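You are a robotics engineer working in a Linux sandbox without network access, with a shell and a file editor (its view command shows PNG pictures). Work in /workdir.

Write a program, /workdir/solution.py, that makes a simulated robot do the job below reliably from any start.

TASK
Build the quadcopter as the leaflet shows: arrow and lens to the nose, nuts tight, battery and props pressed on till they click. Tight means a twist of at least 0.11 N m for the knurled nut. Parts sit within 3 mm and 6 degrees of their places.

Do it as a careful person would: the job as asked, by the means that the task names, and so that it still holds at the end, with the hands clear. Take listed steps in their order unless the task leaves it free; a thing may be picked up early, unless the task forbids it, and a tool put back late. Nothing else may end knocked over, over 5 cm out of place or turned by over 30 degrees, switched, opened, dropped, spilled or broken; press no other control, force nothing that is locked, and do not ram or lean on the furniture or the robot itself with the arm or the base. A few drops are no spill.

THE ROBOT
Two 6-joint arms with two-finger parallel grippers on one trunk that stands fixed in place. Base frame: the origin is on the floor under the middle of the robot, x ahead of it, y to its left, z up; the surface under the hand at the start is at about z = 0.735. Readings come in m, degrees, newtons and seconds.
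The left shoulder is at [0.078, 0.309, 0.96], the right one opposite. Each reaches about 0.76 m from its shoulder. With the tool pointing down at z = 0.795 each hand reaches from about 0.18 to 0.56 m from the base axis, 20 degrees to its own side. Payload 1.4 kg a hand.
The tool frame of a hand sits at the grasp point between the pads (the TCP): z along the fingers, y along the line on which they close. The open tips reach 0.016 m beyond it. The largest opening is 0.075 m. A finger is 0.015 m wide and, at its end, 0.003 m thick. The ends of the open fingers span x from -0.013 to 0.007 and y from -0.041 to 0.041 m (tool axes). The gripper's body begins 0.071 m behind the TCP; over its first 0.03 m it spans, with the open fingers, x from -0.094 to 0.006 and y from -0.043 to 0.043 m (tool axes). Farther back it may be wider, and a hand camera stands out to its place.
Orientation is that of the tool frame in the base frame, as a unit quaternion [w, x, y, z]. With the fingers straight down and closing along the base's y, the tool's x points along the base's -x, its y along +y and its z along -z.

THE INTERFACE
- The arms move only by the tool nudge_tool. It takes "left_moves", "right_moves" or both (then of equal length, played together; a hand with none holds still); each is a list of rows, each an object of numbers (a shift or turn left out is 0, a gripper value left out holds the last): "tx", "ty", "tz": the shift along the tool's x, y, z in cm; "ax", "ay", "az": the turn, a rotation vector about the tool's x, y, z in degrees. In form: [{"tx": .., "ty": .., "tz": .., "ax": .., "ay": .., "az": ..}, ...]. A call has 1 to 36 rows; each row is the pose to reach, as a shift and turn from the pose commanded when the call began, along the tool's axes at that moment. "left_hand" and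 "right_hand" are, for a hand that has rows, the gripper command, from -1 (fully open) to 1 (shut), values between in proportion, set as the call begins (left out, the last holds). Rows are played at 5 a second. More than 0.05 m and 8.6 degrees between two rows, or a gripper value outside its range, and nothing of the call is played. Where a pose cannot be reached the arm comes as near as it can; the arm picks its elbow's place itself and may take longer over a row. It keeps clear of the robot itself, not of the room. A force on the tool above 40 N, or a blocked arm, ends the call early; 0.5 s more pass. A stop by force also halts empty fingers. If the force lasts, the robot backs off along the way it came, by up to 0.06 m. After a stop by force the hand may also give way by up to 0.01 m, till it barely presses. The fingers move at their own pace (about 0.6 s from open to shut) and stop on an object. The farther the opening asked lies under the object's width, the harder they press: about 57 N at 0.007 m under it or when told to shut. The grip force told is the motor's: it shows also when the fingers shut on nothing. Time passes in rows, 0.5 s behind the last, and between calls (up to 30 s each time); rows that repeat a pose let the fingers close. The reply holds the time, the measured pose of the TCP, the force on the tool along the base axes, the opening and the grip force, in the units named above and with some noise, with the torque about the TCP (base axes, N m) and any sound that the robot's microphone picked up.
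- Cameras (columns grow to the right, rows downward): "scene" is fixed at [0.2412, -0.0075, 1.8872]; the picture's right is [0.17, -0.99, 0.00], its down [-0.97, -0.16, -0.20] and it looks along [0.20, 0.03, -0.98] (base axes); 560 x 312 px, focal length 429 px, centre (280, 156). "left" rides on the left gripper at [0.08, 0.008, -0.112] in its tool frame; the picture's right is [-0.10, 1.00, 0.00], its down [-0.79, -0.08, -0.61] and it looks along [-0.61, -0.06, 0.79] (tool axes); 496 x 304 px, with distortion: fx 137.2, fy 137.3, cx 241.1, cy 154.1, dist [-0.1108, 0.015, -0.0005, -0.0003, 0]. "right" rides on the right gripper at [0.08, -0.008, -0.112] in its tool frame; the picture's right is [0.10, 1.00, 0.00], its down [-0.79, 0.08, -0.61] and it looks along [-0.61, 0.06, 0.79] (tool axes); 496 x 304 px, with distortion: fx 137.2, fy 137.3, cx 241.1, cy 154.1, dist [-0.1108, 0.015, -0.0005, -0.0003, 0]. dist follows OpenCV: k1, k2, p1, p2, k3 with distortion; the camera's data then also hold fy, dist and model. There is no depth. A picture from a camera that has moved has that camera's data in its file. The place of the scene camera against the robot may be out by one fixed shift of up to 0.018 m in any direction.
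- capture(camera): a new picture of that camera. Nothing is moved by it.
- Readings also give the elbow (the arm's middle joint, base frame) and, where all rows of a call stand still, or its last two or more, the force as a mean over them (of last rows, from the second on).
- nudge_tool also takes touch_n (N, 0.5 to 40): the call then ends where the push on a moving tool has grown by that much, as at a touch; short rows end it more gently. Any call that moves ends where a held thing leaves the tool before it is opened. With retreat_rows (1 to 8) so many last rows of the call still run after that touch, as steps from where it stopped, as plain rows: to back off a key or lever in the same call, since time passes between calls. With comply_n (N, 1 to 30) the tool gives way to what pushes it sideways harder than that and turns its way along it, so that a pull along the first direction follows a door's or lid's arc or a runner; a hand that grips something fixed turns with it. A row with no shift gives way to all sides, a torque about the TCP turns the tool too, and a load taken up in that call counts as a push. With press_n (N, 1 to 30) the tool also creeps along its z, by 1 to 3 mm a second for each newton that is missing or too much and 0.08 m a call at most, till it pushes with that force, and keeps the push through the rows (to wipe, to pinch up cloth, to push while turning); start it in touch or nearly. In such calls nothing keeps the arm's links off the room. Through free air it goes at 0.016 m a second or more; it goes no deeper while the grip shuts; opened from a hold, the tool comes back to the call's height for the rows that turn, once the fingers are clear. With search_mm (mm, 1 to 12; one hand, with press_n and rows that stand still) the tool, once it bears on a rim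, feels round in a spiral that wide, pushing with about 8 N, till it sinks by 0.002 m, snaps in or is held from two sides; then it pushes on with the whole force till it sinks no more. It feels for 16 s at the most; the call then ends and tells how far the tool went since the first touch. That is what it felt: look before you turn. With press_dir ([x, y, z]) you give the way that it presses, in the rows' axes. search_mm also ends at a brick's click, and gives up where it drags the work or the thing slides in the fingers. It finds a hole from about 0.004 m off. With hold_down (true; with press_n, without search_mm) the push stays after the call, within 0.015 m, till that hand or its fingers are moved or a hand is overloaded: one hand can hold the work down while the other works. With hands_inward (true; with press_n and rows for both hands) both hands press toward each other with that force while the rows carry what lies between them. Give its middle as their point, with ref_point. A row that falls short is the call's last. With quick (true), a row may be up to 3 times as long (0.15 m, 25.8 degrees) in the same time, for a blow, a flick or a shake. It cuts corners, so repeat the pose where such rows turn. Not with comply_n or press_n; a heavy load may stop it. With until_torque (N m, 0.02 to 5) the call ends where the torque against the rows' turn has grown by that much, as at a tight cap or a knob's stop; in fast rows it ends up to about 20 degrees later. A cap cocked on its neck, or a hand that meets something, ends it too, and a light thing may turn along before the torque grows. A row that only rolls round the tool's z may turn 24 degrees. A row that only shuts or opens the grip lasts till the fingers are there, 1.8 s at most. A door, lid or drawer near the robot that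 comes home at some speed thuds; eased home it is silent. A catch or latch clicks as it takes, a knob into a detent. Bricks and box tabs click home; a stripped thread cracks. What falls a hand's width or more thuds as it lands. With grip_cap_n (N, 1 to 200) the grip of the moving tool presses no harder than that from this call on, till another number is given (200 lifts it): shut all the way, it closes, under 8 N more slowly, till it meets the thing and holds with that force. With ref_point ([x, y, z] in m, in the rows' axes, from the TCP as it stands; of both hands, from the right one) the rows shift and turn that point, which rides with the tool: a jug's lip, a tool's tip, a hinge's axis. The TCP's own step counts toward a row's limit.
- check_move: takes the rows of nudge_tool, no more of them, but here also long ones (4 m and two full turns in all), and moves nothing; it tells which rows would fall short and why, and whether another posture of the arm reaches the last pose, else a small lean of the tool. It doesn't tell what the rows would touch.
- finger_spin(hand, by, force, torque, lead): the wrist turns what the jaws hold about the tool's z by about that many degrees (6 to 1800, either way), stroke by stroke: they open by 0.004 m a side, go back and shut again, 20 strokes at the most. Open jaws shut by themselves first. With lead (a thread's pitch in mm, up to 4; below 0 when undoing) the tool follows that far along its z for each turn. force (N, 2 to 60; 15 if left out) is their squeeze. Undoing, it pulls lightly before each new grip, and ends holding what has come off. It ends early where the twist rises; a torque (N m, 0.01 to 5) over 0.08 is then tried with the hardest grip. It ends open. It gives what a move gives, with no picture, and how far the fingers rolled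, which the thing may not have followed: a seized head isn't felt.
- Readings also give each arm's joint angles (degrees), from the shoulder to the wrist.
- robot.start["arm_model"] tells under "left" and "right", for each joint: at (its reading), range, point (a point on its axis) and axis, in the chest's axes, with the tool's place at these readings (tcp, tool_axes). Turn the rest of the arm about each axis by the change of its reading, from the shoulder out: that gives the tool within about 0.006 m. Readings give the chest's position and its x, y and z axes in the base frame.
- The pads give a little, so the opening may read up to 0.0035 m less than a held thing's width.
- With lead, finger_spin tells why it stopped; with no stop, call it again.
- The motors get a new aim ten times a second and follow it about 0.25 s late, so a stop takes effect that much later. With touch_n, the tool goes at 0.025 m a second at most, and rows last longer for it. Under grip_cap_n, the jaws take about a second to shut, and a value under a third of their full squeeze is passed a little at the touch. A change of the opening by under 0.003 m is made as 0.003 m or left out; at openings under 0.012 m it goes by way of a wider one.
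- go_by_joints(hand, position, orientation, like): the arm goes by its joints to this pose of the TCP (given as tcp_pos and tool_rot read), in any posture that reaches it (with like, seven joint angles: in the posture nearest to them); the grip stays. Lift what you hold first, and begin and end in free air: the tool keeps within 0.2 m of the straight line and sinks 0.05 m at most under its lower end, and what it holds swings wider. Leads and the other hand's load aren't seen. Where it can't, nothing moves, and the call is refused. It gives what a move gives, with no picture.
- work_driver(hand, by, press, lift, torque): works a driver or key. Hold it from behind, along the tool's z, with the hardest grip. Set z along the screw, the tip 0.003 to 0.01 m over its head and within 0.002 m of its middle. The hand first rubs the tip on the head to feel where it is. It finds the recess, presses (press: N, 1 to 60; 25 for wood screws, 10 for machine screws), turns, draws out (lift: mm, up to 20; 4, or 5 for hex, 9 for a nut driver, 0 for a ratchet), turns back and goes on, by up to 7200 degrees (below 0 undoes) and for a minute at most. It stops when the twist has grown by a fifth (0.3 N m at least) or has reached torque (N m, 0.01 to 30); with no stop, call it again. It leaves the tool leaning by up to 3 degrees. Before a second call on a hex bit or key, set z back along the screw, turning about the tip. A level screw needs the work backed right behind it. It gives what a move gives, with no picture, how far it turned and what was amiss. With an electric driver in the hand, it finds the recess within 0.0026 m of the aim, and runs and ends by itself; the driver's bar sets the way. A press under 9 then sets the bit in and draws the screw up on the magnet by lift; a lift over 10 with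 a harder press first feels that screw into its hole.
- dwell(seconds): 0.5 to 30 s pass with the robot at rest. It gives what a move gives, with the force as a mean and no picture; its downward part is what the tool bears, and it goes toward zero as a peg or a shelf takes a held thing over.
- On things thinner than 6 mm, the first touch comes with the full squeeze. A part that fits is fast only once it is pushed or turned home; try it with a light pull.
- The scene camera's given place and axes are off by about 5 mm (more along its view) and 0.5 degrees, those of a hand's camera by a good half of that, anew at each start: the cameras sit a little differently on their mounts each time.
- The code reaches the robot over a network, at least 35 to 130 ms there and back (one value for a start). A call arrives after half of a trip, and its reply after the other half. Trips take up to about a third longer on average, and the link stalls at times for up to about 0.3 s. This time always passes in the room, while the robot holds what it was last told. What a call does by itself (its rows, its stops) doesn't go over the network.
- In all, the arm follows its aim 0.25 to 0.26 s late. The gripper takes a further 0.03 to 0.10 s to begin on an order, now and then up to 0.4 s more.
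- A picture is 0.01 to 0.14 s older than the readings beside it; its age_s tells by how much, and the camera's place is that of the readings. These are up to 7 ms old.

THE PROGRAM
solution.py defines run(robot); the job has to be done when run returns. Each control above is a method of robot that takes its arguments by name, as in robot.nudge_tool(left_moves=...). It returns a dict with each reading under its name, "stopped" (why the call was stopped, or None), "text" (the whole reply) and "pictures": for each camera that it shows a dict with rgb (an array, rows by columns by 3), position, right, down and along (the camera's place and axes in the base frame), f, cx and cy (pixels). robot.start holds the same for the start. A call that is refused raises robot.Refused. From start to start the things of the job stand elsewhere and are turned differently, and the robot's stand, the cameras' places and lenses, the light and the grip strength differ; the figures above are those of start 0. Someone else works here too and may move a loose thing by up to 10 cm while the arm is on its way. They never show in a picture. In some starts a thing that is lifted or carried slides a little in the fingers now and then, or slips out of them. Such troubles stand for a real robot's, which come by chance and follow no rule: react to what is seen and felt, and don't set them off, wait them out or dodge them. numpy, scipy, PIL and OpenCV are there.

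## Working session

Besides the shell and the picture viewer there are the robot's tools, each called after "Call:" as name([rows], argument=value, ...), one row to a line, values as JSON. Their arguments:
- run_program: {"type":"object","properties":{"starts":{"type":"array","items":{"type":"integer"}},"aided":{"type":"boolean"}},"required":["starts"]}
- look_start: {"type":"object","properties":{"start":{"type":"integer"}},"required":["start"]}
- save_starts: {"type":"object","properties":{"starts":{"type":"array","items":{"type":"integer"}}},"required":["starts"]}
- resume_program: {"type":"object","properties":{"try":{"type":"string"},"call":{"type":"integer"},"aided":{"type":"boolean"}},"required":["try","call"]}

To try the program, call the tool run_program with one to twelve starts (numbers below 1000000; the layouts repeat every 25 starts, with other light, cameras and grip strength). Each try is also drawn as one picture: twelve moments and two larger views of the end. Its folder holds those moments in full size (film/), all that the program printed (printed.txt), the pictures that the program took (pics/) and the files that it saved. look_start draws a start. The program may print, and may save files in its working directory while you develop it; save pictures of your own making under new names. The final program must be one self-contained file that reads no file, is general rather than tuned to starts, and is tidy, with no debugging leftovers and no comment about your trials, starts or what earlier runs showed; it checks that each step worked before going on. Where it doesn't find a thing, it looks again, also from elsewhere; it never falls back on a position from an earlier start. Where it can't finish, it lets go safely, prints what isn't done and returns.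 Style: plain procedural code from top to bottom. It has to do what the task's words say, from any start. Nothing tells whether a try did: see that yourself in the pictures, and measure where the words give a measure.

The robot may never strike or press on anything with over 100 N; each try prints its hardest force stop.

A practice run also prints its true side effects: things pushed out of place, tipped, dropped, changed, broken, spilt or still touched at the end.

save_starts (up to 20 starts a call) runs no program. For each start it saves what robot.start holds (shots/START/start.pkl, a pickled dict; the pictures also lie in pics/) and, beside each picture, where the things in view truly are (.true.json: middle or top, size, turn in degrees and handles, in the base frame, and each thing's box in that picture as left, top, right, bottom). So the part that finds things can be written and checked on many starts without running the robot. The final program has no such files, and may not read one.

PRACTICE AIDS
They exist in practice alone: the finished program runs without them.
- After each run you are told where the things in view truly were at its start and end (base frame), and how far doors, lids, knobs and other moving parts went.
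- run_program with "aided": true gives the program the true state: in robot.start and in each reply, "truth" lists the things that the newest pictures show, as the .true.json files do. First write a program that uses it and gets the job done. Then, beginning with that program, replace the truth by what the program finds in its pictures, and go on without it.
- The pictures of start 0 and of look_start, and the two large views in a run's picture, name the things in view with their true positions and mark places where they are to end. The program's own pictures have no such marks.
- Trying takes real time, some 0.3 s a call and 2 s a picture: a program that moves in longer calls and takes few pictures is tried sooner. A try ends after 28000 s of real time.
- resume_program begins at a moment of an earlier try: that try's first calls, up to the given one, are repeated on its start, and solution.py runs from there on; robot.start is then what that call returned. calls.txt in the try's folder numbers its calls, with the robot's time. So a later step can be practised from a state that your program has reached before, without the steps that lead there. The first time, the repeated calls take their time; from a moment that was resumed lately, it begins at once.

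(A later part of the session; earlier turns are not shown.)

```bash
cd /workdir && cat src/h_room.py src/i_move.py
```

```text
# ---------------------------------------------------------------- heights of all that stands on the table

MAP_CORNER, MAP_SIZE = np.array([-0.5, -0.75]), (900, 1500)
TABLE_TOP = -0.012
STAND = np.array([-0.14, 0.2, 0.009])


def top_heights(shape, T):
    """The cells (1 mm) that a shape covers, and the height of its top there."""
    corners = carry(T, shape['points'])[:, :2]
    low = np.maximum(((corners.min(0) - MAP_CORNER) / MM).astype(int) - 1, 0)
    high = np.minimum(((corners.max(0) - MAP_CORNER) / MM).astype(int) + 3, MAP_SIZE)
    cells = np.mgrid[low[0]:max(high[0], low[0] + 1), low[1]:max(high[1], low[1] + 1)].reshape(2, -1).T
    eye = np.r_[corners.mean(0), 8.0]
    rays = unit(np.c_[MAP_CORNER + cells * MM, np.full(len(cells), 0.02)] - eye)
    depth, met = cast([(shape, T)], eye, rays)[:2]
    met = (met == 0) & (cells < MAP_SIZE).all(1)
    return tuple(cells[met].T), eye[2] + rays[met, 2] * depth[met]


def bare_heights():
    """The table with the board, its pads, stand and pegs, the leaflet, the shelves and the robot's own platform."""
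    x, y = MAP_CORNER[:, None, None] + np.mgrid[:MAP_SIZE[0], :MAP_SIZE[1]] * MM
    H = np.where((x > -0.2133) & (x < 0.1733) & (abs(y) < 0.448), 0, TABLE_TOP).astype(np.float32)
    H[np.hypot(abs(x) - MOTOR * MM, abs(y) - MOTOR * MM) < 0.0125] = 0.003
    H[(abs(abs(x + 0.0025) - 0.0425) < 0.02) & (abs(y - 0.2) < 0.02)] = 0.0055
    H[np.hypot(x - STAND[0], y - STAND[1]) < 0.012] = STAND[2]
    for px, py in [(-175 + 46 * i, -355) for i in range(4)] + [(a, b) for a in (-100, -160) for b in (-172, -232)]:
        H[np.hypot(x - px * MM, y - py * MM) < 0.0025] = 0.004
    H = np.where(abs(y) < 0.225, np.maximum(H, (x - 0.212) * 2.2), H)
    H[y > 0.65] = 0.6
    H[x < WORLD['stand'][0, 3] + 0.175] = 0.15
    return H.astype(np.float32)


def heights(without=()):
    if 'bare' not in WORLD:
        WORLD['bare'] = bare_heights()
    H = WORLD['bare'].copy()
    for name, thing in THINGS.items():
        if thing['known'] and not thing['hand'] and name not in without:
            if 'tops' not in thing or np.greater(gap_between(thing['tops'][0], thing['T']), 0.4).any():
                thing['tops'] = (thing['T'],) + top_heights(SHAPES[thing['kind']], thing['T'])
            _, cells, top = thing['tops']
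            H[cells] = np.maximum(H[cells], top)
    return H


def height_at(H, points):
    cells = np.rint((points[..., :2] - MAP_CORNER) / MM).astype(np.int32)
    return H[cells[..., 0].clip(0, MAP_SIZE[0] - 1), cells[..., 1].clip(0, MAP_SIZE[1] - 1)]


def widened(H, mm):
    """The heights with everything grown sideways by about that much."""
    square = int(round(mm * 0.45))
    H = cv2.dilate(H, np.ones((2 * square + 1, 2 * square + 1), np.uint8))
    return cv2.dilate(H, cv2.getStructuringElement(cv2.MORPH_CROSS, (3, 3)), iterations=mm - square)


def terrain(without=()):
    H = heights(without)
    return {mm: widened(H, mm) for mm in (1, 2, 4, 8, 16)}


FINGER_LEVELS = [-60, -40, -20, 0, 16]
FINGER_SIZES = [-50, -38, -24, -13.5, -5], [10, 10, 10, 7.4, 5.8], [27, 16, 6.5, 4.4, 3.2]


def finger_points():
    """Points over the skin of the finger at positive y, with the jaws shut."""
    points = []
    for z in np.r_[16:-20:-3.0, -20:-61:-4.0]:
        x0, x1, thick = (np.interp(z, FINGER_LEVELS, v) for v in FINGER_SIZES)
        points += [(x, thick, z) for x in np.linspace(x0, x1, 2 + int((x1 - x0) / 4))]
        points += [(x, y, z) for x in (x0, x1) for y in np.arange(0, thick - 1, 3)]
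    return np.array(points) * MM


def body_points():
    """Points over the gripper's body, the wrist and the camera on its stalk."""
    box = [(x, y, z) for x in np.linspace(-94, 10, 9) for y in np.linspace(-46, 46, 8) for z in (-68, -84, -101)
           if z == -68 or x in (-94, 10) or abs(y) == 46]
    wrist = [(x, y, z) for x, y in ring(-44, 0, 36, 12) for z in (-120, -150, -180, -205)]
    ball = unit(np.mgrid[-1:2, -1:2, -1:2].reshape(3, -1).T) * 17
    camera = np.r_[ball + [82, 8, -114], ball + [82, -8, -114], np.linspace([10, 0, -106], [70, 0, -112], 6)]
    return np.r_[box, wrist, camera] * MM


FINGER_POINTS, BODY_POINTS = finger_points(), body_points()


def headroom(maps, T, opening, finger_mm=2, body_mm=8):
    """How far the hand at each tool pose could sink, keeping these distances sideways; for the body, also downward."""
    finger = FINGER_POINTS + np.multiply.outer(opening, [[0, 0.5, 0]])
    fingers, body = carry(T, np.concatenate([finger, finger * [1, -1, 1]], -2)), carry(T, BODY_POINTS)
    return np.minimum((fingers[..., 2] - height_at(maps[finger_mm], fingers)).min(-1),
                      (body[..., 2] - height_at(maps[body_mm], body)).min(-1) - 0.6 * body_mm * MM)


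def wrist_over_table(T):
    """Whether the forearm's end keeps away from the shelves beside the table at each tool pose."""
    return abs(T[..., 1, :] @ [-0.044, 0, -0.24, 1]) < 0.55


def skin_points(shape, spacing=0.003):
    """Points along all edges of a shape."""
    A, B = shape['points'][shape['edges'][:, 0]], shape['points'][shape['edges'][:, 1]]
    points = np.concatenate([np.linspace(a, b, 2 + int(np.linalg.norm(b - a) / spacing)) for a, b in zip(A, B)])
    return points[np.unique(np.rint(points / spacing * 3), axis=0, return_index=True)[1]]


SKIN = {kind: skin_points(SHAPES[kind]) for kind in KIT}
WEIGHT_AT = {kind: SHAPES[kind]['middle'] * [0, 0, 0.9] + [0.066 * (kind == 'arm'), 0, 0] for kind in KIT}


def rested(kind, T, H=None):
    """The pose near T in which a part lies at rest on the heights H, or on level ground."""
    for _ in range(4):
        points, centre = carry(T, SKIN[kind]), T[:3, 3] + T[:3, :3] @ WEIGHT_AT[kind]
        arms, ground = points - centre, 0 if H is None else height_at(H, points)
        rise = np.c_[np.ones(len(points)), arms[:, 1], -arms[:, 0]]
        sink, *tilt = linprog([1, 0, 0], -rise, points[:, 2] - ground, bounds=[(-1, 1), (-.12, .12), (-.12, .12)]).x
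        step = np.r_[0, 0, sink, tilt, 0]
        T = nudged(T, lever(centre, T[:3, 3]) @ step)
        if np.abs(tilt).max() < 0.01:
            break
    return T
# ---------------------------------------------------------------- moving arms with soft, sticky joints

STIFFNESS = np.radians([80, 80, 80, 10, 10, 10.0])
# A joint moves only when its command leads by some degrees: more under load, and not the same to both sides.
LOAD_FRICTION, SLACK = np.array([0, .12, 0, .5, 0, 0]), np.array([0, -.29, -.16, -.03, 0, 0])
PARKED = np.array([-15, 5, 95, 75, 90, 0.0])
OPEN = 0.075


def begin_arms(robot):
    """Each arm has its last command in joint angles, and what has been learnt about its friction."""
    WORLD['robot'] = robot
    for hand, arm in ARMS.items():
        arm['friction'] = np.array([.25, .13, .8, .6, .72, .7])
        set_command(hand)


def set_command(hand):
    """Makes the commanded pose the measured one, so that both are known again."""
    T, q = tool_at(hand, ARMS[hand]['q']), ARMS[hand]['q']
    x, y, z, w = Rotation.from_matrix(T[:3, :3]).as_quat().tolist()
    ARMS[hand]['command'] = q
    try:
        note_reading(WORLD['robot'].go_by_joints(hand=hand, position=T[:3, 3].tolist(), orientation=[w, x, y, z],
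                                                 like=np.insert(q, 2, 0).tolist()))
    except WORLD['robot'].Refused as refusal:
        print('could not set the command anew:', refusal)


def play(hand, commands, **options):
    """Plays joint commands as rows; tells whether all of them were played."""
    arm, rows, pace = ARMS[hand], [], 3 if options.get('quick') else 1
    for q in commands:
        last = rows[-1] if rows else arm['command']
        mm, degrees = gap_between(tool_at(hand, last), tool_at(hand, q))
        rows += list(np.linspace(last, q, 2 + int(max(mm / 42, degrees / 7.5) / pace))[1:])
    for first in range(0, len(rows), 36):
        part = rows[first:first + 36]
        steps = inverse(tool_at(hand, arm['command'])) @ tool_at(hand, part)
        steps = np.c_[steps[:, :3, 3] * 100, Rotation.from_matrix(steps[:, :3, :3]).as_rotvec(degrees=True)]
        moves = [dict(zip(('tx', 'ty', 'tz', 'ax', 'ay', 'az'), step)) for step in steps.tolist()]
        try:
            reply = WORLD['robot'].nudge_tool(**{hand + '_moves': moves}, **options)
        except WORLD['robot'].Refused as refusal:
            reply = {**WORLD['reading'], 'heard': None, 'stopped': str(refusal)}
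        note_reading(reply)
        arm['command'], WORLD['stopped'] = part[-1], reply['stopped'] or ''
        if reply['stopped'] or 'out of reach' in reply['text']:
            print('cut short:', reply['stopped'] or 'out of reach')
            set_command(hand)
            return False
    return True


def commands_along(hand, path):
    """Commands that drag the joints along a path; also the way that each one goes last, and where it should end."""
    at, way, commands = ARMS[hand]['q'], np.zeros(6), []
    band = ARMS[hand]['friction'] + LOAD_FRICTION * abs(weight_torques(hand, path[-1]))
    for q in path:
        way = np.where(abs(q - at) > 0.15, np.sign(q - at), way)
        at = np.where((q - at) * way > 0, q, at)
        commands.append(at + SLACK + way * band)
    return commands, way, at


def follow(hand, path, free=False, **options):
    """Moves along joint angles and ends with slack joints; a move through free air teaches about the friction."""
    arm, before = ARMS[hand], ARMS[hand]['q']
    commands, way, end = commands_along(hand, path)
    if not play(hand, commands + commands[-1:] * 2 + [end + SLACK] * 2, **options):
        return False
    miss = end - arm['q']
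    if free and abs(miss).max() > 3.5:
        print('the arm is not where it was sent')
        set_command(hand)
        return False
    if free and arm['q'][2] > 55:
        moved = np.ptp(np.r_[[before], path], axis=0) > 2
        arm['friction'] = arm['friction'] + 0.1 * moved * way * miss.clip(-0.6, 0.6)
    return True


def felt_force(hand):
    reading = WORLD['reading']
    return WORLD['stand'][:3, :3] @ reading.get(hand + '_mean force', reading[hand + '_wrist_force'])


def joint_line(hand, a, b, mm=30.0, degrees=6.0):
    """Joint angles from a (left out) to b, in steps that move the tool by no more than that."""
    far, turned = gap_between(tool_at(hand, a), tool_at(hand, b))
    return list(np.linspace(a, b, 2 + int(max(far / mm, turned / degrees, abs(b - a).max() / degrees)))[1:])


def risen(hand, q, height):
    """Joint angles with the tool that much higher, straight up as far as the arm reaches."""
    T = shifted(tool_at(hand, q), height * UP)
    straight = joints_for(hand, T)
    for share in (1, 0.6, 0.3, 0):
        other = q + share * (straight - q)
        if spare(other) > min(spare(q), 0) - 2.5:
            break
    for _ in range(2):
        other[1] += (T[2, 3] - tool_at(hand, other)[2, 3]) / joint_slopes(hand, other)[2, 1]
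    return other


def rising(hand, q, height, mm=12.0):
    return [risen(hand, q, h) for h in np.linspace(0, height, 2 + int(height / MM / mm))[1:]]


def free_height(maps, hand, q):
    """How far the hand and its load are above all that is near them, at one set of readings or several."""
    T, name = tool_pose(hand, q), held_by(hand)
    room = headroom(maps, T, max(ARMS[hand]['opening'], 0.04), 16, 16)
    if name:
        load = carry(T @ THINGS[name]['T'], SKIN[THINGS[name]['kind']][::3])
        room = np.minimum(room, (load[..., 2] - height_at(maps[16], load)).min(-1))
    return room


def travel(hand, goal, maps=None, **options):
    """Goes up, over and down to the joint readings of the goal."""
    for other in SIDE:
        if other != hand and abs(ARMS[other]['q'] - PARKED).max() > 6 and abs(goal - PARKED).max() > 1:
            travel(other, PARKED)
    maps = maps or terrain()
    for _ in range(3):
        ends = ARMS[hand]['q'], np.asarray(goal, float)
        needs = [np.clip(0.02 - free_height(maps, hand, q), 0, 0.09) for q in ends]
        for extra in np.arange(0, 0.21, 0.02):
            up, down = ([q] + rising(hand, q, need + extra, 20) for q, need in zip(ends, needs))
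            across = joint_line(hand, up[-1], down[-1])
            if free_height(maps, hand, np.array(across)).min() > 0.012:
                break
        if follow(hand, up[1:] + across + down[-2::-1], True, **options):
            return True
        if WORLD['stopped']:
            return False
    return False


def grip_value(opening):
    return float(np.clip(1 - 2 * opening / OPEN, -1, 1))


def set_jaws(hand, opening, **options):
    return play(hand, [ARMS[hand]['command']] * 6, **{hand + '_hand': grip_value(opening)}, **options)


def look(hand):
    view = digest(hand, WORLD['robot'].capture(camera=hand)['pictures'][hand])
    WORLD['views'] = WORLD['views'][-23:] + [view]
    return view


def pointing(hand, target, tilt, roll=0, swing=0):
    """Tool axes that lean outward from the shoulder toward a point."""
    toward = heading(target - carry(WORLD['stand'], shoulder(hand)[None])[0])
    return turn(2, toward + np.asarray(swing)) @ turn(1, -np.asarray(tilt)) @ turn(2, roll) @ DOWN


def viewing_angles(hand, target, distance, maps, swing=0, least_tilt=0):
    """Readings at which the hand points at a target from that far off, leaning as little as it can."""
    tilt, swings, back = (v.ravel() for v in np.meshgrid(
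        np.arange(least_tilt, 66, 5.0), swing * np.array([1, 0.5, 0]), distance + np.arange(0, 0.2, 0.02)))
    R = pointing(hand, target, tilt, 0, swings)
    T = pose(target - back[:, None] * R[:, :, 2], R)
    q = readings_for(hand, T)
    cost = tilt + abs(swings - swing) + back / MM
    for i in np.argsort(cost):
        if spare(q[i]) > 6 and wrist_over_table(T[i]) and headroom(maps, T[i], OPEN, 16, 16) > 0.02 and T[i, 2, 3] > 0.085:
            return q[i]
    return None
```

```bash
cd /workdir && cat src/j_find.py src/k_spot.py
```

```text
# ---------------------------------------------------------------- finding parts

# For each colour: its hue, the hue's leeway (degrees) and the least strength that counts.
TINTS = {'purple': (-104, 30, .3), 'red': (-40, 22, .55), 'blue': (-174, 25, .33), 'teal': (134, 24, .28),
         'green': (87, 28, .33), 'yellow': (31, 15, .7), 'brass': (31, 15, .55), 'orange': (0, 17, .8),
         'cork': (8, 18, .4)}
UPRIGHT, SIDES, OVERTURNED = np.eye(3), [turn(0, 90), turn(0, -90)], turn(0, 180)
# For each kind: its telling colour, how far that lies from its origin, the turn that leaves it the same, its ways to lie.
LOOKS = {
    'battery': ('teal', 20, 180, [UPRIGHT, SIDES[0]]),
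    'driver': ('blue', 20, 90, [UPRIGHT, OVERTURNED]),
    'autopilot': ('red', 20, 360, [UPRIGHT, OVERTURNED]),
    'camera': ('yellow', 15, 360, [UPRIGHT, OVERTURNED, turn(1, 90)] + SIDES),
    'deck': ('purple', 55, 360, [UPRIGHT, OVERTURNED] + SIDES),
    'arm': ('purple', 15, 360, [UPRIGHT] + SIDES),
    'green prop': ('green', 50, 360, [UPRIGHT, SIDES[0], turn(1, 13) @ OVERTURNED]),
    'orange prop': ('orange', 50, 360, [UPRIGHT, SIDES[0], turn(1, 13) @ OVERTURNED]),
    'nut': ('brass', 12, 180, [UPRIGHT, SIDES[0]]),
    'clamp': ('silver', 120, 90, [UPRIGHT])}
ANCHOR = {kind: np.array([ARM_LENGTH * MM * (kind == 'arm'), 0, 0.01]) for kind in KIT}


def tint_score(image, colour):
    """From -1 to 1: how surely each pixel has that colour."""
    r, g, b = np.moveaxis(np.log(image + 0.08), -1, 0)
    u, v = r - b, 2 * g - r - b
    strength = np.hypot(u, v)
    if colour == 'dark':
        return np.minimum((0.6 - image.mean(-1)) / 0.2, (0.45 - strength) / 0.1).clip(-0.4, 0.7)
    if colour not in TINTS:
        return np.minimum((image.mean(-1) - 0.35) / 0.2, (0.3 - strength) / 0.1).clip(-0.5, 0)
    hue, leeway, least = TINTS[colour]
    off = abs((np.degrees(np.arctan2(v, u)) - hue + 180) % 360 - 180)
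    return np.minimum((strength - least) / 0.12, (leeway - off) / 6).clip(-0.35, 1)


def edge_field(image, half):
    """Edges as complex numbers with twice their angle, near 1 in size where the step is well over half."""
    dx, dy = (cv2.Sobel(image, -1, *order).reshape(image.shape[:2] + (-1,)) / 4 for order in ((1, 0), (0, 1)))
    field = ((dx * dx - dy * dy) + 2j * dx * dy).mean(-1)
    return field / (abs(field) + half ** 2)


def ground_grid(centre, cell, size):
    steps = (np.stack(np.meshgrid(*(np.arange(n) - n // 2 for n in size)), -1)) * cell
    return centre + np.concatenate([steps, np.zeros_like(steps[..., :1])], -1)


def paint(shape, T, eye, centre, cell, canvas):
    """Draws a shape's colour numbers onto the ground, as seen from the eye."""
    points = carry(T, shape['points'])
    points = eye + (points - eye) * ((eye[2] - centre[2]) / np.maximum(eye[2] - points[:, 2], 0.01))[:, None]
    spots = ((points[:, :2] - centre[:2]) / cell + np.array(canvas.shape[::-1]) // 2).clip(-2000, 2000)
    spots = np.rint(spots * 16).astype(np.int32)
    for s in np.argsort(shape['centres'] @ T[2, :3]):
        cv2.fillConvexPoly(canvas, cv2.convexHull(spots[shape['spans'][s]]), int(shape['colour'][s]) + 1, shift=4)
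    return canvas


def ground_picture(view, centre, cell, size, others):
    """A view laid onto the ground, and how much each cell counts; the other things and the hand do not count."""
    if 'clear' not in view:
        pixels = coarse_pixels(view, 4)
        own = [view['scene'][name] for name in view['scene'] if name == 'fingers' or name in view.get('load', ())]
        clear = cast(own, view['T'][:3, 3], rays_through(view, pixels))[1] < 0
        clear = cv2.erode(clear.reshape(-1, len(view['image']) // 4).T.astype(np.float32), np.ones((3, 3)))
        view['clear'] = cv2.resize(clear, view['image'].shape[1::-1])
    points, eye = ground_grid(centre, cell, size), view['T'][:3, 3]
    pixels, far = project(view, points), np.linalg.norm(points - eye, axis=-1)
    sharpness = (cell * view['f'][0]) ** 2 * (eye[2] - centre[2]) / far ** 3
    weight = in_picture(view, pixels) * sample(view['clear'], pixels) * np.minimum(sharpness, (cell / 0.0012) ** 2)
    below = eye + (points - eye) * (eye[2] - TABLE_TOP) / (eye[2] - centre[2])
    weight *= (below[..., 0] > -0.228) & (abs(below[..., 1]) < 0.615)
    taken = np.zeros(size[::-1], np.uint8)
    for shape, T in others:
        paint(shape, T, eye, centre, cell, taken)
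    taken = cv2.dilate(taken, np.ones((3, 3)), iterations=max(1, round(0.002 / cell)))
    image = sample(cv2.GaussianBlur(view['image'], (0, 0), 0.5) if cell > 0.002 else view['image'], pixels)
    return image, (weight * (taken == 0)).astype(np.float32)


def match(shape, poses, views, centre, cell, size, others):
    """For each pose shifted by each whole number of cells: how well the views show the shape there.

    Also gives what a perfect likeness would score without a shift.
    """
    colours = [list(COLOURS)[c] for c in np.unique(shape['colour'])]
    total, perfect = np.zeros((len(poses), size, size // 2 + 1), np.complex64), np.zeros(len(poses))
    for view in views:
        image, weight = ground_picture(view, centre, cell, (size, size), others)
        edges = edge_field(np.log(image + 0.15), 0.16) * weight
        seen = np.array([tint_score(image, c) * weight for c in colours] + [edges.real, edges.imag], np.float32)
        drawn = np.zeros((len(poses),) + seen.shape, np.float32)
        for i, T in enumerate(poses):
            canvas = paint(shape, T, view['T'][:3, 3], centre, cell / 2, np.zeros((2 * size, 2 * size), np.uint8))
            masks = np.stack([cv2.resize((canvas == COLOUR_ID[c] + 1).astype(np.float32), (size, size),
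                                         interpolation=cv2.INTER_AREA) for c in colours], -1)
            edges = edge_field(masks, 0.3) * 0.0015 / cell
            drawn[i, :-2], drawn[i, -2], drawn[i, -1] = np.moveaxis(masks, -1, 0), edges.real, edges.imag
            telling = masks @ [c in TINTS or 0.7 * (c == 'dark') for c in colours]
            perfect[i] += ((telling + abs(edges)) * np.maximum(weight, 0.3 * weight.max())).sum()
        total += (fft.rfft2(seen) * fft.rfft2(drawn).conj()).sum(1)
    return fft.fftshift(fft.irfft2(total, (size, size)), axes=(1, 2)), perfect


def best_shifts(scores, cell, reach):
    """For each map of scores: the best one within reach of no shift, and its shift."""
    shifts = ground_grid(np.zeros(3), cell, scores.shape[1:]).reshape(-1, 3)
    near = np.nonzero(np.linalg.norm(shifts, axis=1) <= reach)[0]
    scores = scores.reshape(len(scores), -1)[:, near]
    return scores.max(1), shifts[near[scores.argmax(1)]]


def peaks(scores, count, apart):
    """The rows and columns of the highest values that lie so many cells apart."""
    scores, found = scores.astype(np.float32), []
    while len(found) < count and scores.max() > 0:
        row, column = np.unravel_index(scores.argmax(), scores.shape)
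        found.append((row, column))
        cv2.circle(scores, (int(column), int(row)), apart, 0, -1)
    return found


def locate_board(hand):
    """Looks for the frame in its jig with the cork pads round it, and tries each likely place on the board's outline."""
    picture = WORLD['robot'].capture(camera=hand)['pictures'][hand]
    view = make_view(picture)
    view.update(T=camera_pose(hand), scene=scene_now(hand))
    balance(view, view['scene'])
    landmark = make_shape(frame_solids() + board_solids()[2:6])
    poses, places = pose(R=turn(2, np.arange(-15, 16, 5))), ground_grid(np.zeros(3), 0.003, (240, 240))
    scores = match(landmark, poses, [view], np.zeros(3), 0.003, 240, [])[0] * (abs(places).max(-1) < 0.26)
    before, outcomes = copy.deepcopy((WORLD['stand'], WORLD['spread'], ARMS, THINGS)), []
    for row, column in peaks(scores.max(0), 6, 15):
        found = shifted(poses[scores[:, row, column].argmax()], places[row, column])
        put('frame', np.eye(4), spreads((.4, .4, .1), (.05, .05, .4)))
        THINGS['frame'].update(placed=True, seat=np.eye(4))
        learn(-camera_slopes(hand, found[:3, 3])[[0, 1, 5]], twist_between(np.eye(4), found)[[0, 1, 5]], [.008, .008, .05])
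        fits = digest(hand, picture)['fits']
        count, share, _ = take_in(hand, view, ['frame'], 2)
        outcomes.append((min(fits['board'][1], share) * (count > 40), (WORLD['stand'], WORLD['spread'], {**ARMS}, {**THINGS})))
        recall(copy.deepcopy(before))
    share, outcome = max(outcomes, key=lambda o: o[0], default=(0, None))
    if share > 0.55:
        recall(outcome)
    return share > 0.55


def recall(belief):
    WORLD['stand'], WORLD['spread'], arms, things = belief
    ARMS.update(arms)
    THINGS.update(things)


def find_board():
    """Points a hand at the middle of the table, and at other places if need be, till the board is found."""
    for x, y in ((0, 0), (0, 0), (-0.06, -0.1), (-0.06, 0.1), (0.05, 0.1), (0.05, -0.1)):
        hand = 'right' if ARMS['right']['q'][0] < PARKED[0] + 6 else 'left'
        WORLD['bare'] = np.full(MAP_SIZE, 0.07, np.float32)
        q = viewing_angles(hand, np.array([x, y, 0]), 0.16, terrain(), least_tilt=10)
        if q is not None and travel(hand, q) and locate_board(hand):
            del WORLD['bare']
            return True
    return False


def survey(shift=0.0):
    """Both hands take pictures all over the board from high up; gives the views."""
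    views, maps = [], terrain()
    for hand in ('right', 'left'):
        for i, y in enumerate((-0.04, 0.12, 0.27, 0.42)):
            for x, swing in ((-0.13, 20), (0.07, -20))[::1 - i % 2 * 2]:
                target = np.array([x + shift, (y + shift) * SIDE[hand], 0])
                q = viewing_angles(hand, target, 0.12, maps, swing * (-1) ** i, 5)
                if q is not None and travel(hand, q, maps):
                    views.append(look(hand))
    return views


LYING = {kind: [shifted(T, -carry(T, ANCHOR[kind][None])[0] * [1, 1, 0])
                for T in (rested(kind, pose(R=R)) for R in LOOKS[kind][3])] for kind in LOOKS}


def standing_about(name):
    """The shapes and poses of the other things that are known and not held."""
    return [(SHAPES[thing['kind']], thing['T']) for other, thing in THINGS.items()
            if other != name and thing['known'] and not thing['hand']]


def likely_spots(name, views, count):
    """Places on the table where the views show the part's telling colour."""
    colour = LOOKS[THINGS[name]['kind']][0]
    centre, cell, size = np.array([-0.01, 0, 0.008]), 0.003, (146, 426)
    if colour not in TINTS:
        return [STAND * [1, 1, 0]]
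    total, weights = 0, 0.3
    for view in views:
        image, weight = ground_picture(view, centre, cell, size, standing_about(name))
        total, weights = total + tint_score(image, colour).clip(0) * weight, weights + weight
    scores = cv2.GaussianBlur(total / weights, (0, 0), 2) - 0.05
    return [ground_grid(centre, cell, size)[spot] * [1, 1, 0] for spot in peaks(scores, count, 8)]


def best_views(views, point, count):
    """The views that show the ground round a point best."""
    worth = [ground_picture(view, point, 0.003, (16, 16), [])[1].mean() for view in views]
    return [views[i] for i in np.argsort(worth)[::-1][:count] if worth[i] > 0.25 * max(worth) > 0]


def refined(name, T, views, H):
    """The pose near T at which the part rests on the heights H and suits the views, and how well its edges do."""
    kind = THINGS[name]['kind']
    for spread in (spreads((2.5, 2.5, 1), (3, 3, 4)), spreads((1, 1, .5), (1.5, 1.5, 2))):
        if kind != 'clamp' or np.linalg.norm((T[:3, 3] - STAND)[:2]) > 0.012:
            T = rested(kind, T, H)
        L = lever(carry(T, SHAPES[kind]['middle'][None])[0], T[:3, 3])
        P, merit = L @ np.diag(spread ** 2) @ L.T, 0
        for view in views:
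            scene = {**{key: value for key, value in view['scene'].items() if key not in THINGS},
                     **dict(enumerate(standing_about(name))), name: (SHAPES[kind], T)}
            S = np.diag(np.r_[spreads(.6, .5), .2] ** 2)
            S[:6, :6] += P
            fit = fit_outlines(view, scene, [name], S, ARMS[view['hand']]['errors'][SWELL])
            if fit and fit[2][0] > 6:
                T = nudged(T, P @ np.linalg.solve(S, fit[0])[:6])
                P = P - P @ np.linalg.solve(np.eye(7) + fit[1] @ S, fit[1])[:6, :6] @ P
                merit += fit[2][0] * (fit[3][0] - 0.4) - fit[4] / 2
    return T, merit


def likeness(name, T, views):
    """How well the views show the part at T: the score, and its share of a perfect one."""
    shape = SHAPES[THINGS[name]['kind']]
    middle, cell = carry(T, shape['middle'][None])[0], 0.0012
    size = fft.next_fast_len(int(2.6 * shape['radius'] / cell) + 16)
    outcomes = [match(shape, [T], [view], middle, cell, size + size % 2, standing_about(name)) for view in views]
    score = sum(best_shifts(scores, cell, 0.0018)[0][0] for scores, _ in outcomes)
    return score, score / (3 + sum(perfect[0] for _, perfect in outcomes))


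def may_balance(kind, T, H):
    """Whether a part lies so near to an edge of the board that it may or may not have tipped over it."""
    ground = height_at(H, carry(T, SKIN[kind]))
    return bool(ground.min() < 0 and ground.max() == 0 and gap_between(rested(kind, T, H), T)[1] > 8)


def poses_at(name, spot, views, reach, H):
    """Tries every way that the part can lie within reach of a spot; gives its likeness and pose, the best first."""
    kind = THINGS[name]['kind']
    shape, symmetry = SHAPES[kind], LOOKS[kind][2]
    views = best_views(views, spot, 3)
    if not views:
        return []
    extent = np.linalg.norm(shape['points'] - ANCHOR[kind], axis=1).max()
    cell, step = np.clip(extent / 16, 0.0012, 0.0028), np.clip(0.7 / extent, 6, 15)
    size = 2 * fft.next_fast_len(int((1.15 * extent + reach) / cell) + 4)
    ground = shifted(np.eye(4), spot + UP * min(height_at(H, spot), 0))
    if kind == 'clamp':
        ground[2, 3] = 0.005
    found = []
    for lying in LYING[kind]:
        poses = ground @ pose(R=turn(2, np.arange(0, symmetry, step))) @ lying
        scores, perfect = match(shape, poses, views, carry(poses[0], ANCHOR[kind][None])[0], cell, size,
                                standing_about(name))
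        scores, shifts = best_shifts(scores, cell, reach)
        tops = (scores >= np.roll(scores, 1)) & (scores >= np.roll(scores, -1))
        tops = [i for i in np.argsort(-scores) if tops[i]][:4 if kind in ('autopilot', 'camera') else 2]
        found += [(scores[i], shifted(poses[i], shifts[i])) for i in tops]
    least = max(0.75 * max(score for score, _ in found), 0)
    found = [refined(name, T, views, ground) for score, T in found if score > least
             for ground in [H] + [None] * may_balance(kind, T, H)]
    found = [(likeness(name, T, views), T, merit) for T, merit in found]
    found.sort(key=lambda f: -(0.12 * f[0][0] + f[2]) * (1 + 0.1 * f[1][2, 2]))
    return [(share, T) for (_, share), T, _ in found]


def note_lying(name, T):
    """Takes a loose part to be at T; one that stands on level ground is known to touch it all round."""
    put(name, T, spreads(1, 2))
    rest = rested(THINGS[name]['kind'], T, heights([name]))
    if lean(rest) < 0.2 and lean(T) < 5 and min(abs(rest[2, 3]), abs(rest[2, 3] - TABLE_TOP)) < 0.0003:
        learn(thing_slopes(name)[2:5], twist_between(T, rest)[2:5], spreads(.15, .25)[2:5])


def find_parts(views):
    """Looks in the views for every part whose place is not known; tells whether all are known now."""
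    for kind in LOOKS:
        missing = [name for name, thing in THINGS.items() if thing['kind'] == kind and not thing['known']]
        tried = []
        while missing:
            name, H = missing.pop(0), heights()
            outcomes = [(likeness(name, T, best_views(views, T[:3, 3], 3))[1], T) for _, T in tried]
            for spot in likely_spots(name, views, 6):
                if all(np.linalg.norm(spot - other) > 0.012 for other, _ in tried) and all(o[0] < 0.4 for o in outcomes):
                    for share, T in poses_at(name, spot, views, LOOKS[kind][1] * MM, H)[:1]:
                        tried.append((spot, T))
                        outcomes.append((share, T))
            share, T = max(outcomes, key=lambda o: o[0], default=(0, None))
            if share > 0.2:
                note_lying(name, T)
    return all(thing['known'] for thing in THINGS.values())


def look_round(point, distance=0.09):
    """Pictures of a place from two sides, by the hand that is nearer to it."""
    hand = 'left' if carry(inverse(WORLD['stand']), point[None])[0, 1] > 0 else 'right'
    views, maps = [], terrain()
    for swing in (30, -30):
        q = viewing_angles(hand, point * [1, 1, 0], distance, maps, swing, 15)
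        if q is not None and travel(hand, q, maps):
            views.append(look(hand))
    return views


def find_again(name):
    """Forgets where a part is and looks for it: near its last place first, then everywhere and from close by."""
    thing = THINGS[name]
    last = carry(place_of(name), ANCHOR[thing['kind']][None])[0]
    thing.update(known=False, hand=None, placed=False)
    if thing.get('seen'):
        find_parts(look_round(last))
    for shift in (0.02, -0.04):
        if not thing['known']:
            views = survey(shift)
            find_parts(views)
            for spot in likely_spots(name, views, 3):
                if not thing['known']:
                    find_parts(look_round(spot))
    return thing['known']
```

```bash
cd /workdir && cat src/l_plan.py
```

```text
# ---------------------------------------------------------------- planning how to take a part and where to put it

def spun(p, degrees):
    return pose(R=turn(2, degrees)) @ pose(np.array(p) * MM)


def placed(p, degrees=0):
    return pose(np.array(p) * MM, turn(2, degrees))


# Ways to hold each kind: the middle between the pads (they close along its y), the width there, how far from that
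# middle the fingertips may go sideways, down and up (mm), and a cost.
PROP_HOLDS = ([(placed((0, 0, 8.5), a), 14.4, (6.6, -7, 10), abs(a) / 200) for a in range(-45, 46, 15)]
              + [(placed((0, 0, 11), a), 14.4, (6.6, low, 8), cost) for a in range(60, 121, 15)
                 for low, cost in ((-3.4, .4), (-2, 1.5))]
              + [(placed((0, 0, 4), a), 14.4, (6.6, -3, 2.5), 1.5) for a in (-30, 0, 30)]
              + [(pose((0, 0, 10 * MM), turn(0, 90)), 20, (30, -6.6, 6.6), 1)])
HOLDS = {
    'arm': [(placed((x, 0, 2.5)), 16, (30, -2, 2.5), abs(x - 25) / 100) for x in (-18, -3, 12, 25, 40, 55)]
    + [(placed((ARM_LENGTH, 0, 16), a), 28, (13, -8.5, 14), 2.5) for a in range(0, 180, 15)],
    'clamp': [(spun((x, 0, 1.5), a), width, (30, low, 2), cost + (low > -2) * .2) for low in (-1, -3.5)
              for x, width, cost, turns in [(36, 13.4, .3, range(45, 360, 90))] + [(x, 46, 0, (0, 90)) for x in (-8, 0, 8)]
              for a in turns],
    'driver': [(spun((x, 0, 3.6), a), 44, (30, -3, 4), abs(x) / 100) for x in range(-12, 13, 6) for a in (0, 90)],
    'camera': [(placed((0, 0, 15.5)), 20, (12, -7, 7), 0), (placed((-5.5, 0, 15.5), 90), 31, (9, -7, 7), .5)],
    'autopilot': [(spun((x, 0, 3.6), a), 41, (30, -3, 4), abs(x) / 100) for x in range(-12, 13, 6) for a in (0, 90)],
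    'deck': [(placed((x, 0, 27.5)), 44, (30, -9, 9), abs(x) / 100) for x in (-6, 0, 6)]
    + [(placed((x, y, 27.5), 90), 19, (7, -9, 9), 2.5) for x in (-29, 29) for y in (-37, -34, 34, 37)],
    'nut': [(placed((0, 0, z), a), 16.5, (7.6, low, 11 - z), cost) for a in range(0, 180, 15)
            for z, low, cost in ((7.5, -6, 0), (9, -3, 1))]
    + [(pose((0, 0, 6 * MM), turn(0, 90)), 12, (7, -7, 7), 1)],
    'battery': [(placed((x, 0, 20)), 32, (30, -8, 7), (x / 25) ** 2) for x in (-27, -18, -9, 0, 9, 18, 27)],
    'green prop': PROP_HOLDS, 'orange prop': PROP_HOLDS}
# Where each kind belongs, by what steps it may be turned there, and how high above that it is still free (mm).
SEATS = {
    'arm': ([spun((STUD * 2 ** .5, 0, 3), a) for a in (45, -45, 135, -135)], 360, STUD_TOP - 3),
    'clamp': ([placed((0, 0, 8))], 90, STUD_TOP - 8),
    'driver': ([placed((0, 0, 11))], 90, POST_TOP - 11),
    'camera': ([placed((-59, 0, 3))], 360, 6.3),
    'autopilot': ([placed((0, 0, 19))], 360, POST_TOP - 19),
    'deck': ([placed((0, 0, 11))], 360, STUD_TOP - 11),
    'nut': ([spun((STUD, STUD, 40), a) for a in (0, -90, 90, 180)], 15, STUD_TOP - 40),
    'battery': ([placed((0, 0, 40))], 180, 9),
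    'green prop': ([spun((MOTOR * 2 ** .5, 0, 27.2), a) for a in (45, -135)], 15, SHAFT_TOP - 27.2),
    'orange prop': ([spun((MOTOR * 2 ** .5, 0, 27.2), a) for a in (-45, 135)], 15, SHAFT_TOP - 27.2)}
CARRIERS = {**dict.fromkeys(KIT, 'frame'), 'battery': 'deck', 'green prop': 'arm', 'orange prop': 'arm'}
CLIPPED = ('battery', 'green prop', 'orange prop')
TIP_CORNERS = np.array([[-4.5, 0, 16], [5.8, 0, 16]]) * MM
GRASPS = {}


def site_distances():
    """For each cell of the table: how many mm it lies from where the frame and the motor arms come to be."""
    free = np.ones(MAP_SIZE, np.uint8)
    for kind, T in [('frame', np.eye(4))] + [('arm', seat) for seat in SEATS['arm'][0]]:
        free[top_heights(SHAPES[kind], T)[0]] = 0
    return cv2.distanceTransform(free, cv2.DIST_L2, 5)


FROM_SITE = site_distances()


def grasps_for(kind):
    """Tool poses in the part's frame at which the fingers meet it only with their pads; their widths and costs."""
    if kind not in GRASPS:
        found = []
        R = np.concatenate([turn(1, np.arange(-180, 180, 5)) @ turn(2, roll) @ DOWN for roll in (0, 180)])
        for middle, width, limits, cost in HOLDS[kind]:
            (sideways, low, high), ahead, p = np.array(limits) * MM, R[:, :, 2], -R @ PAD
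            tips, way = carry(pose(p, R), TIP_CORNERS), np.sign(ahead[:, :1].round(2))
            p[:, 0] -= way[:, 0] * ((tips[..., 0] * way).max(1) - sideways).clip(0)
            p[:, 2] += np.where(ahead[:, 2] < 0.2, (low - tips[..., 2].min(1)).clip(0), (high - tips[..., 2].max(1)).clip(None, 0))
            G = middle @ pose(p, R)
            x, y, z = np.moveaxis(carry(inverse(G), SKIN[kind]) / MM, -1, 0)
            back, front, thick = (np.interp(z, FINGER_LEVELS, v) for v in FINGER_SIZES)
            beside = abs(y) - width / 2
            met = (x > back - 1) & (x < front + 1) & (z < 17) & ((beside > 0.9) & (beside < 6 + thick) | (z < -58))
            found += [(T, width * MM, cost) for T in G[~met.any(1)]]
        GRASPS[kind] = [np.array(column) for column in zip(*found)]
    return GRASPS[kind]


def carrier_of(kind, seat):
    """The fitted part that bears a seat."""
    return min((name for name, thing in THINGS.items() if thing['placed'] and thing['kind'] == CARRIERS[kind]),
               key=lambda name: np.linalg.norm((THINGS[name]['seat'] - seat)[:2, 3]), default='frame')


def seat_now(kind, seat):
    """Where a seat of the leaflet is at present, since the frame has play in its jig."""
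    carrier = THINGS[carrier_of(kind, seat)]
    return carrier['T'] @ inverse(carrier['seat']) @ seat


def free_seats(kind):
    """The poses in which one more part of a kind may end, and their costs: far ones first, props along their arms."""
    seats, step, _ = SEATS[kind]
    taken = [thing['seat'][:3, 3] for thing in THINGS.values() if thing['kind'] == kind and thing['placed']]
    options = [(seat, a) for seat in seats if not any(np.allclose(seat[:3, 3], p) for p in taken)
               for a in range(0, 360, step)]
    return ([seat @ placed((0, 0, 0), a) for seat, a in options],
            [0.3 * abs(np.sin(np.radians(a))) * ('prop' in kind) + 0.4 * (seat[0, 3] < -0.02) * (len(seats) > 1)
             for seat, a in options])


def free_spots(name, maps):
    """Level places on the board to set a part down; the poses in which it is let go, and which place each leads to."""
    kind, rng = THINGS[name]['kind'], np.random.default_rng(0)
    edge = cv2.dilate(((heights([name]) < 0) | (FROM_SITE < 24)).astype(np.uint8), np.ones((9, 9)))
    ground = np.mgrid[-0.19:0.15:0.02, -0.4:0.41:0.02, 0:1].reshape(3, -1).T
    ground = ground[height_at(maps[16], ground) == 0]
    upright = lean(place_of(name)) < 40
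    rests, releases, leads_to = [], [], []
    for lying in LYING[kind][:1 if upright else 3]:
        poses = pose(ground[rng.integers(len(ground), size=4000)], turn(2, rng.uniform(0, 360, 4000))) @ lying
        points = carry(poses, SKIN[kind][::7])
        poses = poses[((height_at(maps[8], points) <= 0) & (height_at(edge, points) == 0)).all(1)]
        from_robot = abs(carry(inverse(WORLD['stand']), poses[:, :3, 3]) - [0.3, 0, 0])
        poses = poses[np.argsort(from_robot[:, 0] + 0.7 * from_robot[:, 1] + rng.uniform(0, 0.25, len(poses)))]
        poses = poses[:400 if upright else 130]
        for tip in (0,) if upright else (0, -14, 14, -26, 26):
            tipped = poses @ pose(R=turn(0, tip))
            lowest = carry(tipped[:1], SKIN[kind])[..., 2].min(initial=1)
            releases += [(T, abs(tip) / 40) for T in shifted(tipped, -lowest * UP)]
            leads_to += range(len(rests), len(rests) + len(poses))
        rests += list(poses)
    return releases, leads_to, rests


def reach_costs(hand, tools, rise, care=0.3, push=0.0):
    """For tool poses: what it costs to work there and that much higher; endless where the arm cannot.

    A stretched elbow is unsteady and a slanted hand is weak, which counts as the work needs care or a push.
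    """
    costs, slant = np.full(tools.shape[:-2], np.inf), 180 - lean(tools)
    camera_height = tools[..., 2, :] @ np.r_[0.082, 0, -0.114, 1]
    some = (slant < 62) & (camera_height > 0.022) & wrist_over_table(tools)
    q = readings_for(hand, tools[some])
    room, stretch = spare(q), np.clip((85 - q[:, 2]) / 50, 0, 1)
    room[room > 3] = np.minimum(room[room > 3], spare(readings_for(hand, shifted(tools[some][room > 3], rise * UP))))
    cost = (slant[some] / 60) ** 2 * (0.6 + push) + 3 / np.maximum(room, 3) + care * stretch ** 2
    costs[some] = np.where(room > 3, cost, np.inf)
    return costs


def room_costs(maps, tools, widths, putting):
    """What it costs that the open hand comes close to other things, or would be held up some mm short by them."""
    costs = np.full(len(tools), np.inf)
    tight = 3 if putting else 1.2
    for mm, gap, short, cost in ((1, 4, 3.5, 4), (1, 5, tight, 1.2), (2, 6, tight, .5), (2, 8, .6, .2), (4, 10, .6, 0)):
        costs[headroom(maps, tools, widths + (min(gap, 5) if putting else gap) * MM, mm) > -short * MM] = cost
    return costs


def skewed(tools, degrees):
    """Tool poses turned about the upright line through their pads."""
    pads = carry(tools, PAD[None])[..., 0, :]
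    return pose(pads, turn(2, degrees)) @ pose(-pads) @ tools


def skew_width(width, degrees):
    """The opening that a part needs when it lies askew between the fingers."""
    a = np.radians(abs(degrees))
    return np.minimum(width / np.cos(a) + 0.03 * np.tan(a), OPEN - 0.005)


def plan(name, aside=False, skew=0):
    """The first move of the cheapest way to get a part to a seat, setting it down between if need be or if told to.

    With a skew the jaws meet the part turned by so many degrees, and bring it round as they shut.
    """
    kind, holder = THINGS[name]['kind'], THINGS[name]['hand']
    maps, (ideals, seat_costs) = terrain([name]), free_seats(kind)
    seats = np.array([seat_now(kind, seat) for seat in ideals])
    G, widths, own_costs = grasps_for(kind)
    if holder:
        G, widths = np.r_[G, [inverse(THINGS[name]['T'])]], np.r_[widths, THINGS[name]['width']]
        own_costs = np.r_[own_costs, 0]
    places, extras, leads_to = np.r_[[place_of(name)], seats], np.r_[np.inf, seat_costs], list(range(len(seats) + 1))
    rise, push = (SEATS[kind][2] + 8) * MM, 3.0 * (kind in CLIPPED)
    costs = np.array([np.r_[reach_costs(hand, places[:1, None] @ G, 0.02),
                            reach_costs(hand, seats[:, None] @ G, rise, 1.5, push)] for hand in SIDE])
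    for p, T in enumerate(places):
        some = np.nonzero(np.isfinite(costs[:, p]).any(0))[0]
        costs[:, p, some] += room_costs(maps, T @ G[some], widths[some], p > 0) + own_costs[some] * (1 if p else 0.3)
    if skew:
        picks = skewed(places[0] @ G, skew)
        room = room_costs(terrain(), picks, skew_width(widths, skew), False)
        costs[:, 0] = [reach_costs(hand, picks, 0.02) + room + own_costs for hand in SIDE]
    if holder:
        costs[:, 0] = np.inf
        costs[list(SIDE).index(holder), 0, -1] = 0
    ends, checked, best = costs, len(places), None
    for steps in (1, 2, 3):
        if steps == 2:
            releases, rest_numbers, rests = free_spots(name, maps)
            if not rests:
                break
            leads_to += [len(places) + len(releases) + i for i in rest_numbers + list(range(len(rests)))]
            places = np.r_[places, [T for T, _ in releases], rests]
            extras = np.r_[extras, [cost for _, cost in releases], np.full(len(rests), np.inf)]
        useful = np.nonzero(np.isfinite(ends).any((0, 1)) | (steps == 3) & (np.arange(len(G)) % 2 == 0))[0]
        if not len(useful):
            continue
        more = [reach_costs(hand, places[checked:, None] @ G[useful], 0.02) + 0.3 * own_costs[useful] for hand in SIDE]
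        costs, seen = np.concatenate([ends[..., useful], more], 1).astype(np.float32), set()
        for _ in range(150):
            moves, worth = cheapest_moves(costs, extras, np.array(leads_to), checked, steps, aside)
            visits = {(p, g) for _, g, *pair in moves for p in pair if p >= checked} - seen
            if not visits:
                break
            for p, _ in visits:
                some = np.nonzero(np.isfinite(costs[:, p]).any(0))[0]
                costs[:, p, some] += room_costs(maps, places[p] @ G[useful[some]], widths[useful[some]], False)
                seen |= {(p, g) for g in some}
        if moves and not visits and (best is None or worth < best['cost']):
            h, g, _, p = moves[0]
            best = {'cost': worth, 'hand': list(SIDE)[h], 'grasp': G[useful[g]], 'width': widths[useful[g]],
                    'to': places[p], 'seat': ideals[p - 1] if p < checked else None, 'steps': len(moves),
                    'skew': skew}
        if best and best['cost'] < steps + 1.9:
            break
    return best


def cheapest_moves(costs, extras, leads_to, seat_count, steps, aside):
    """At most so many moves (hand, grasp, from, to) that lead from place 0 to a seat, and their whole cost."""
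    still = np.where((np.arange(len(extras)) < seat_count), 0, np.inf)
    tables = []
    for step in range(steps):
        putting = costs + (extras + still[leads_to]).astype(np.float32)[:, None]
        putting[:, :seat_count * (aside and step == steps - 1)] = np.inf
        whole = 1 + costs + putting.min(1, keepdims=True)
        tables.append((whole, putting))
        still = np.r_[still[:seat_count], whole.min((0, 2))[seat_count:]]
    moves, p, worth = [], 0, whole[:, 0].min()
    for whole, putting in tables[::-1]:
        if np.isfinite(worth) and not 0 < p < seat_count:
            h, g = np.unravel_index(whole[:, p].argmin(), whole[:, p].shape)
            moves.append((h, g, p, putting[h, :, g].argmin()))
            p = leads_to[moves[-1][3]]
    return moves, worth
```

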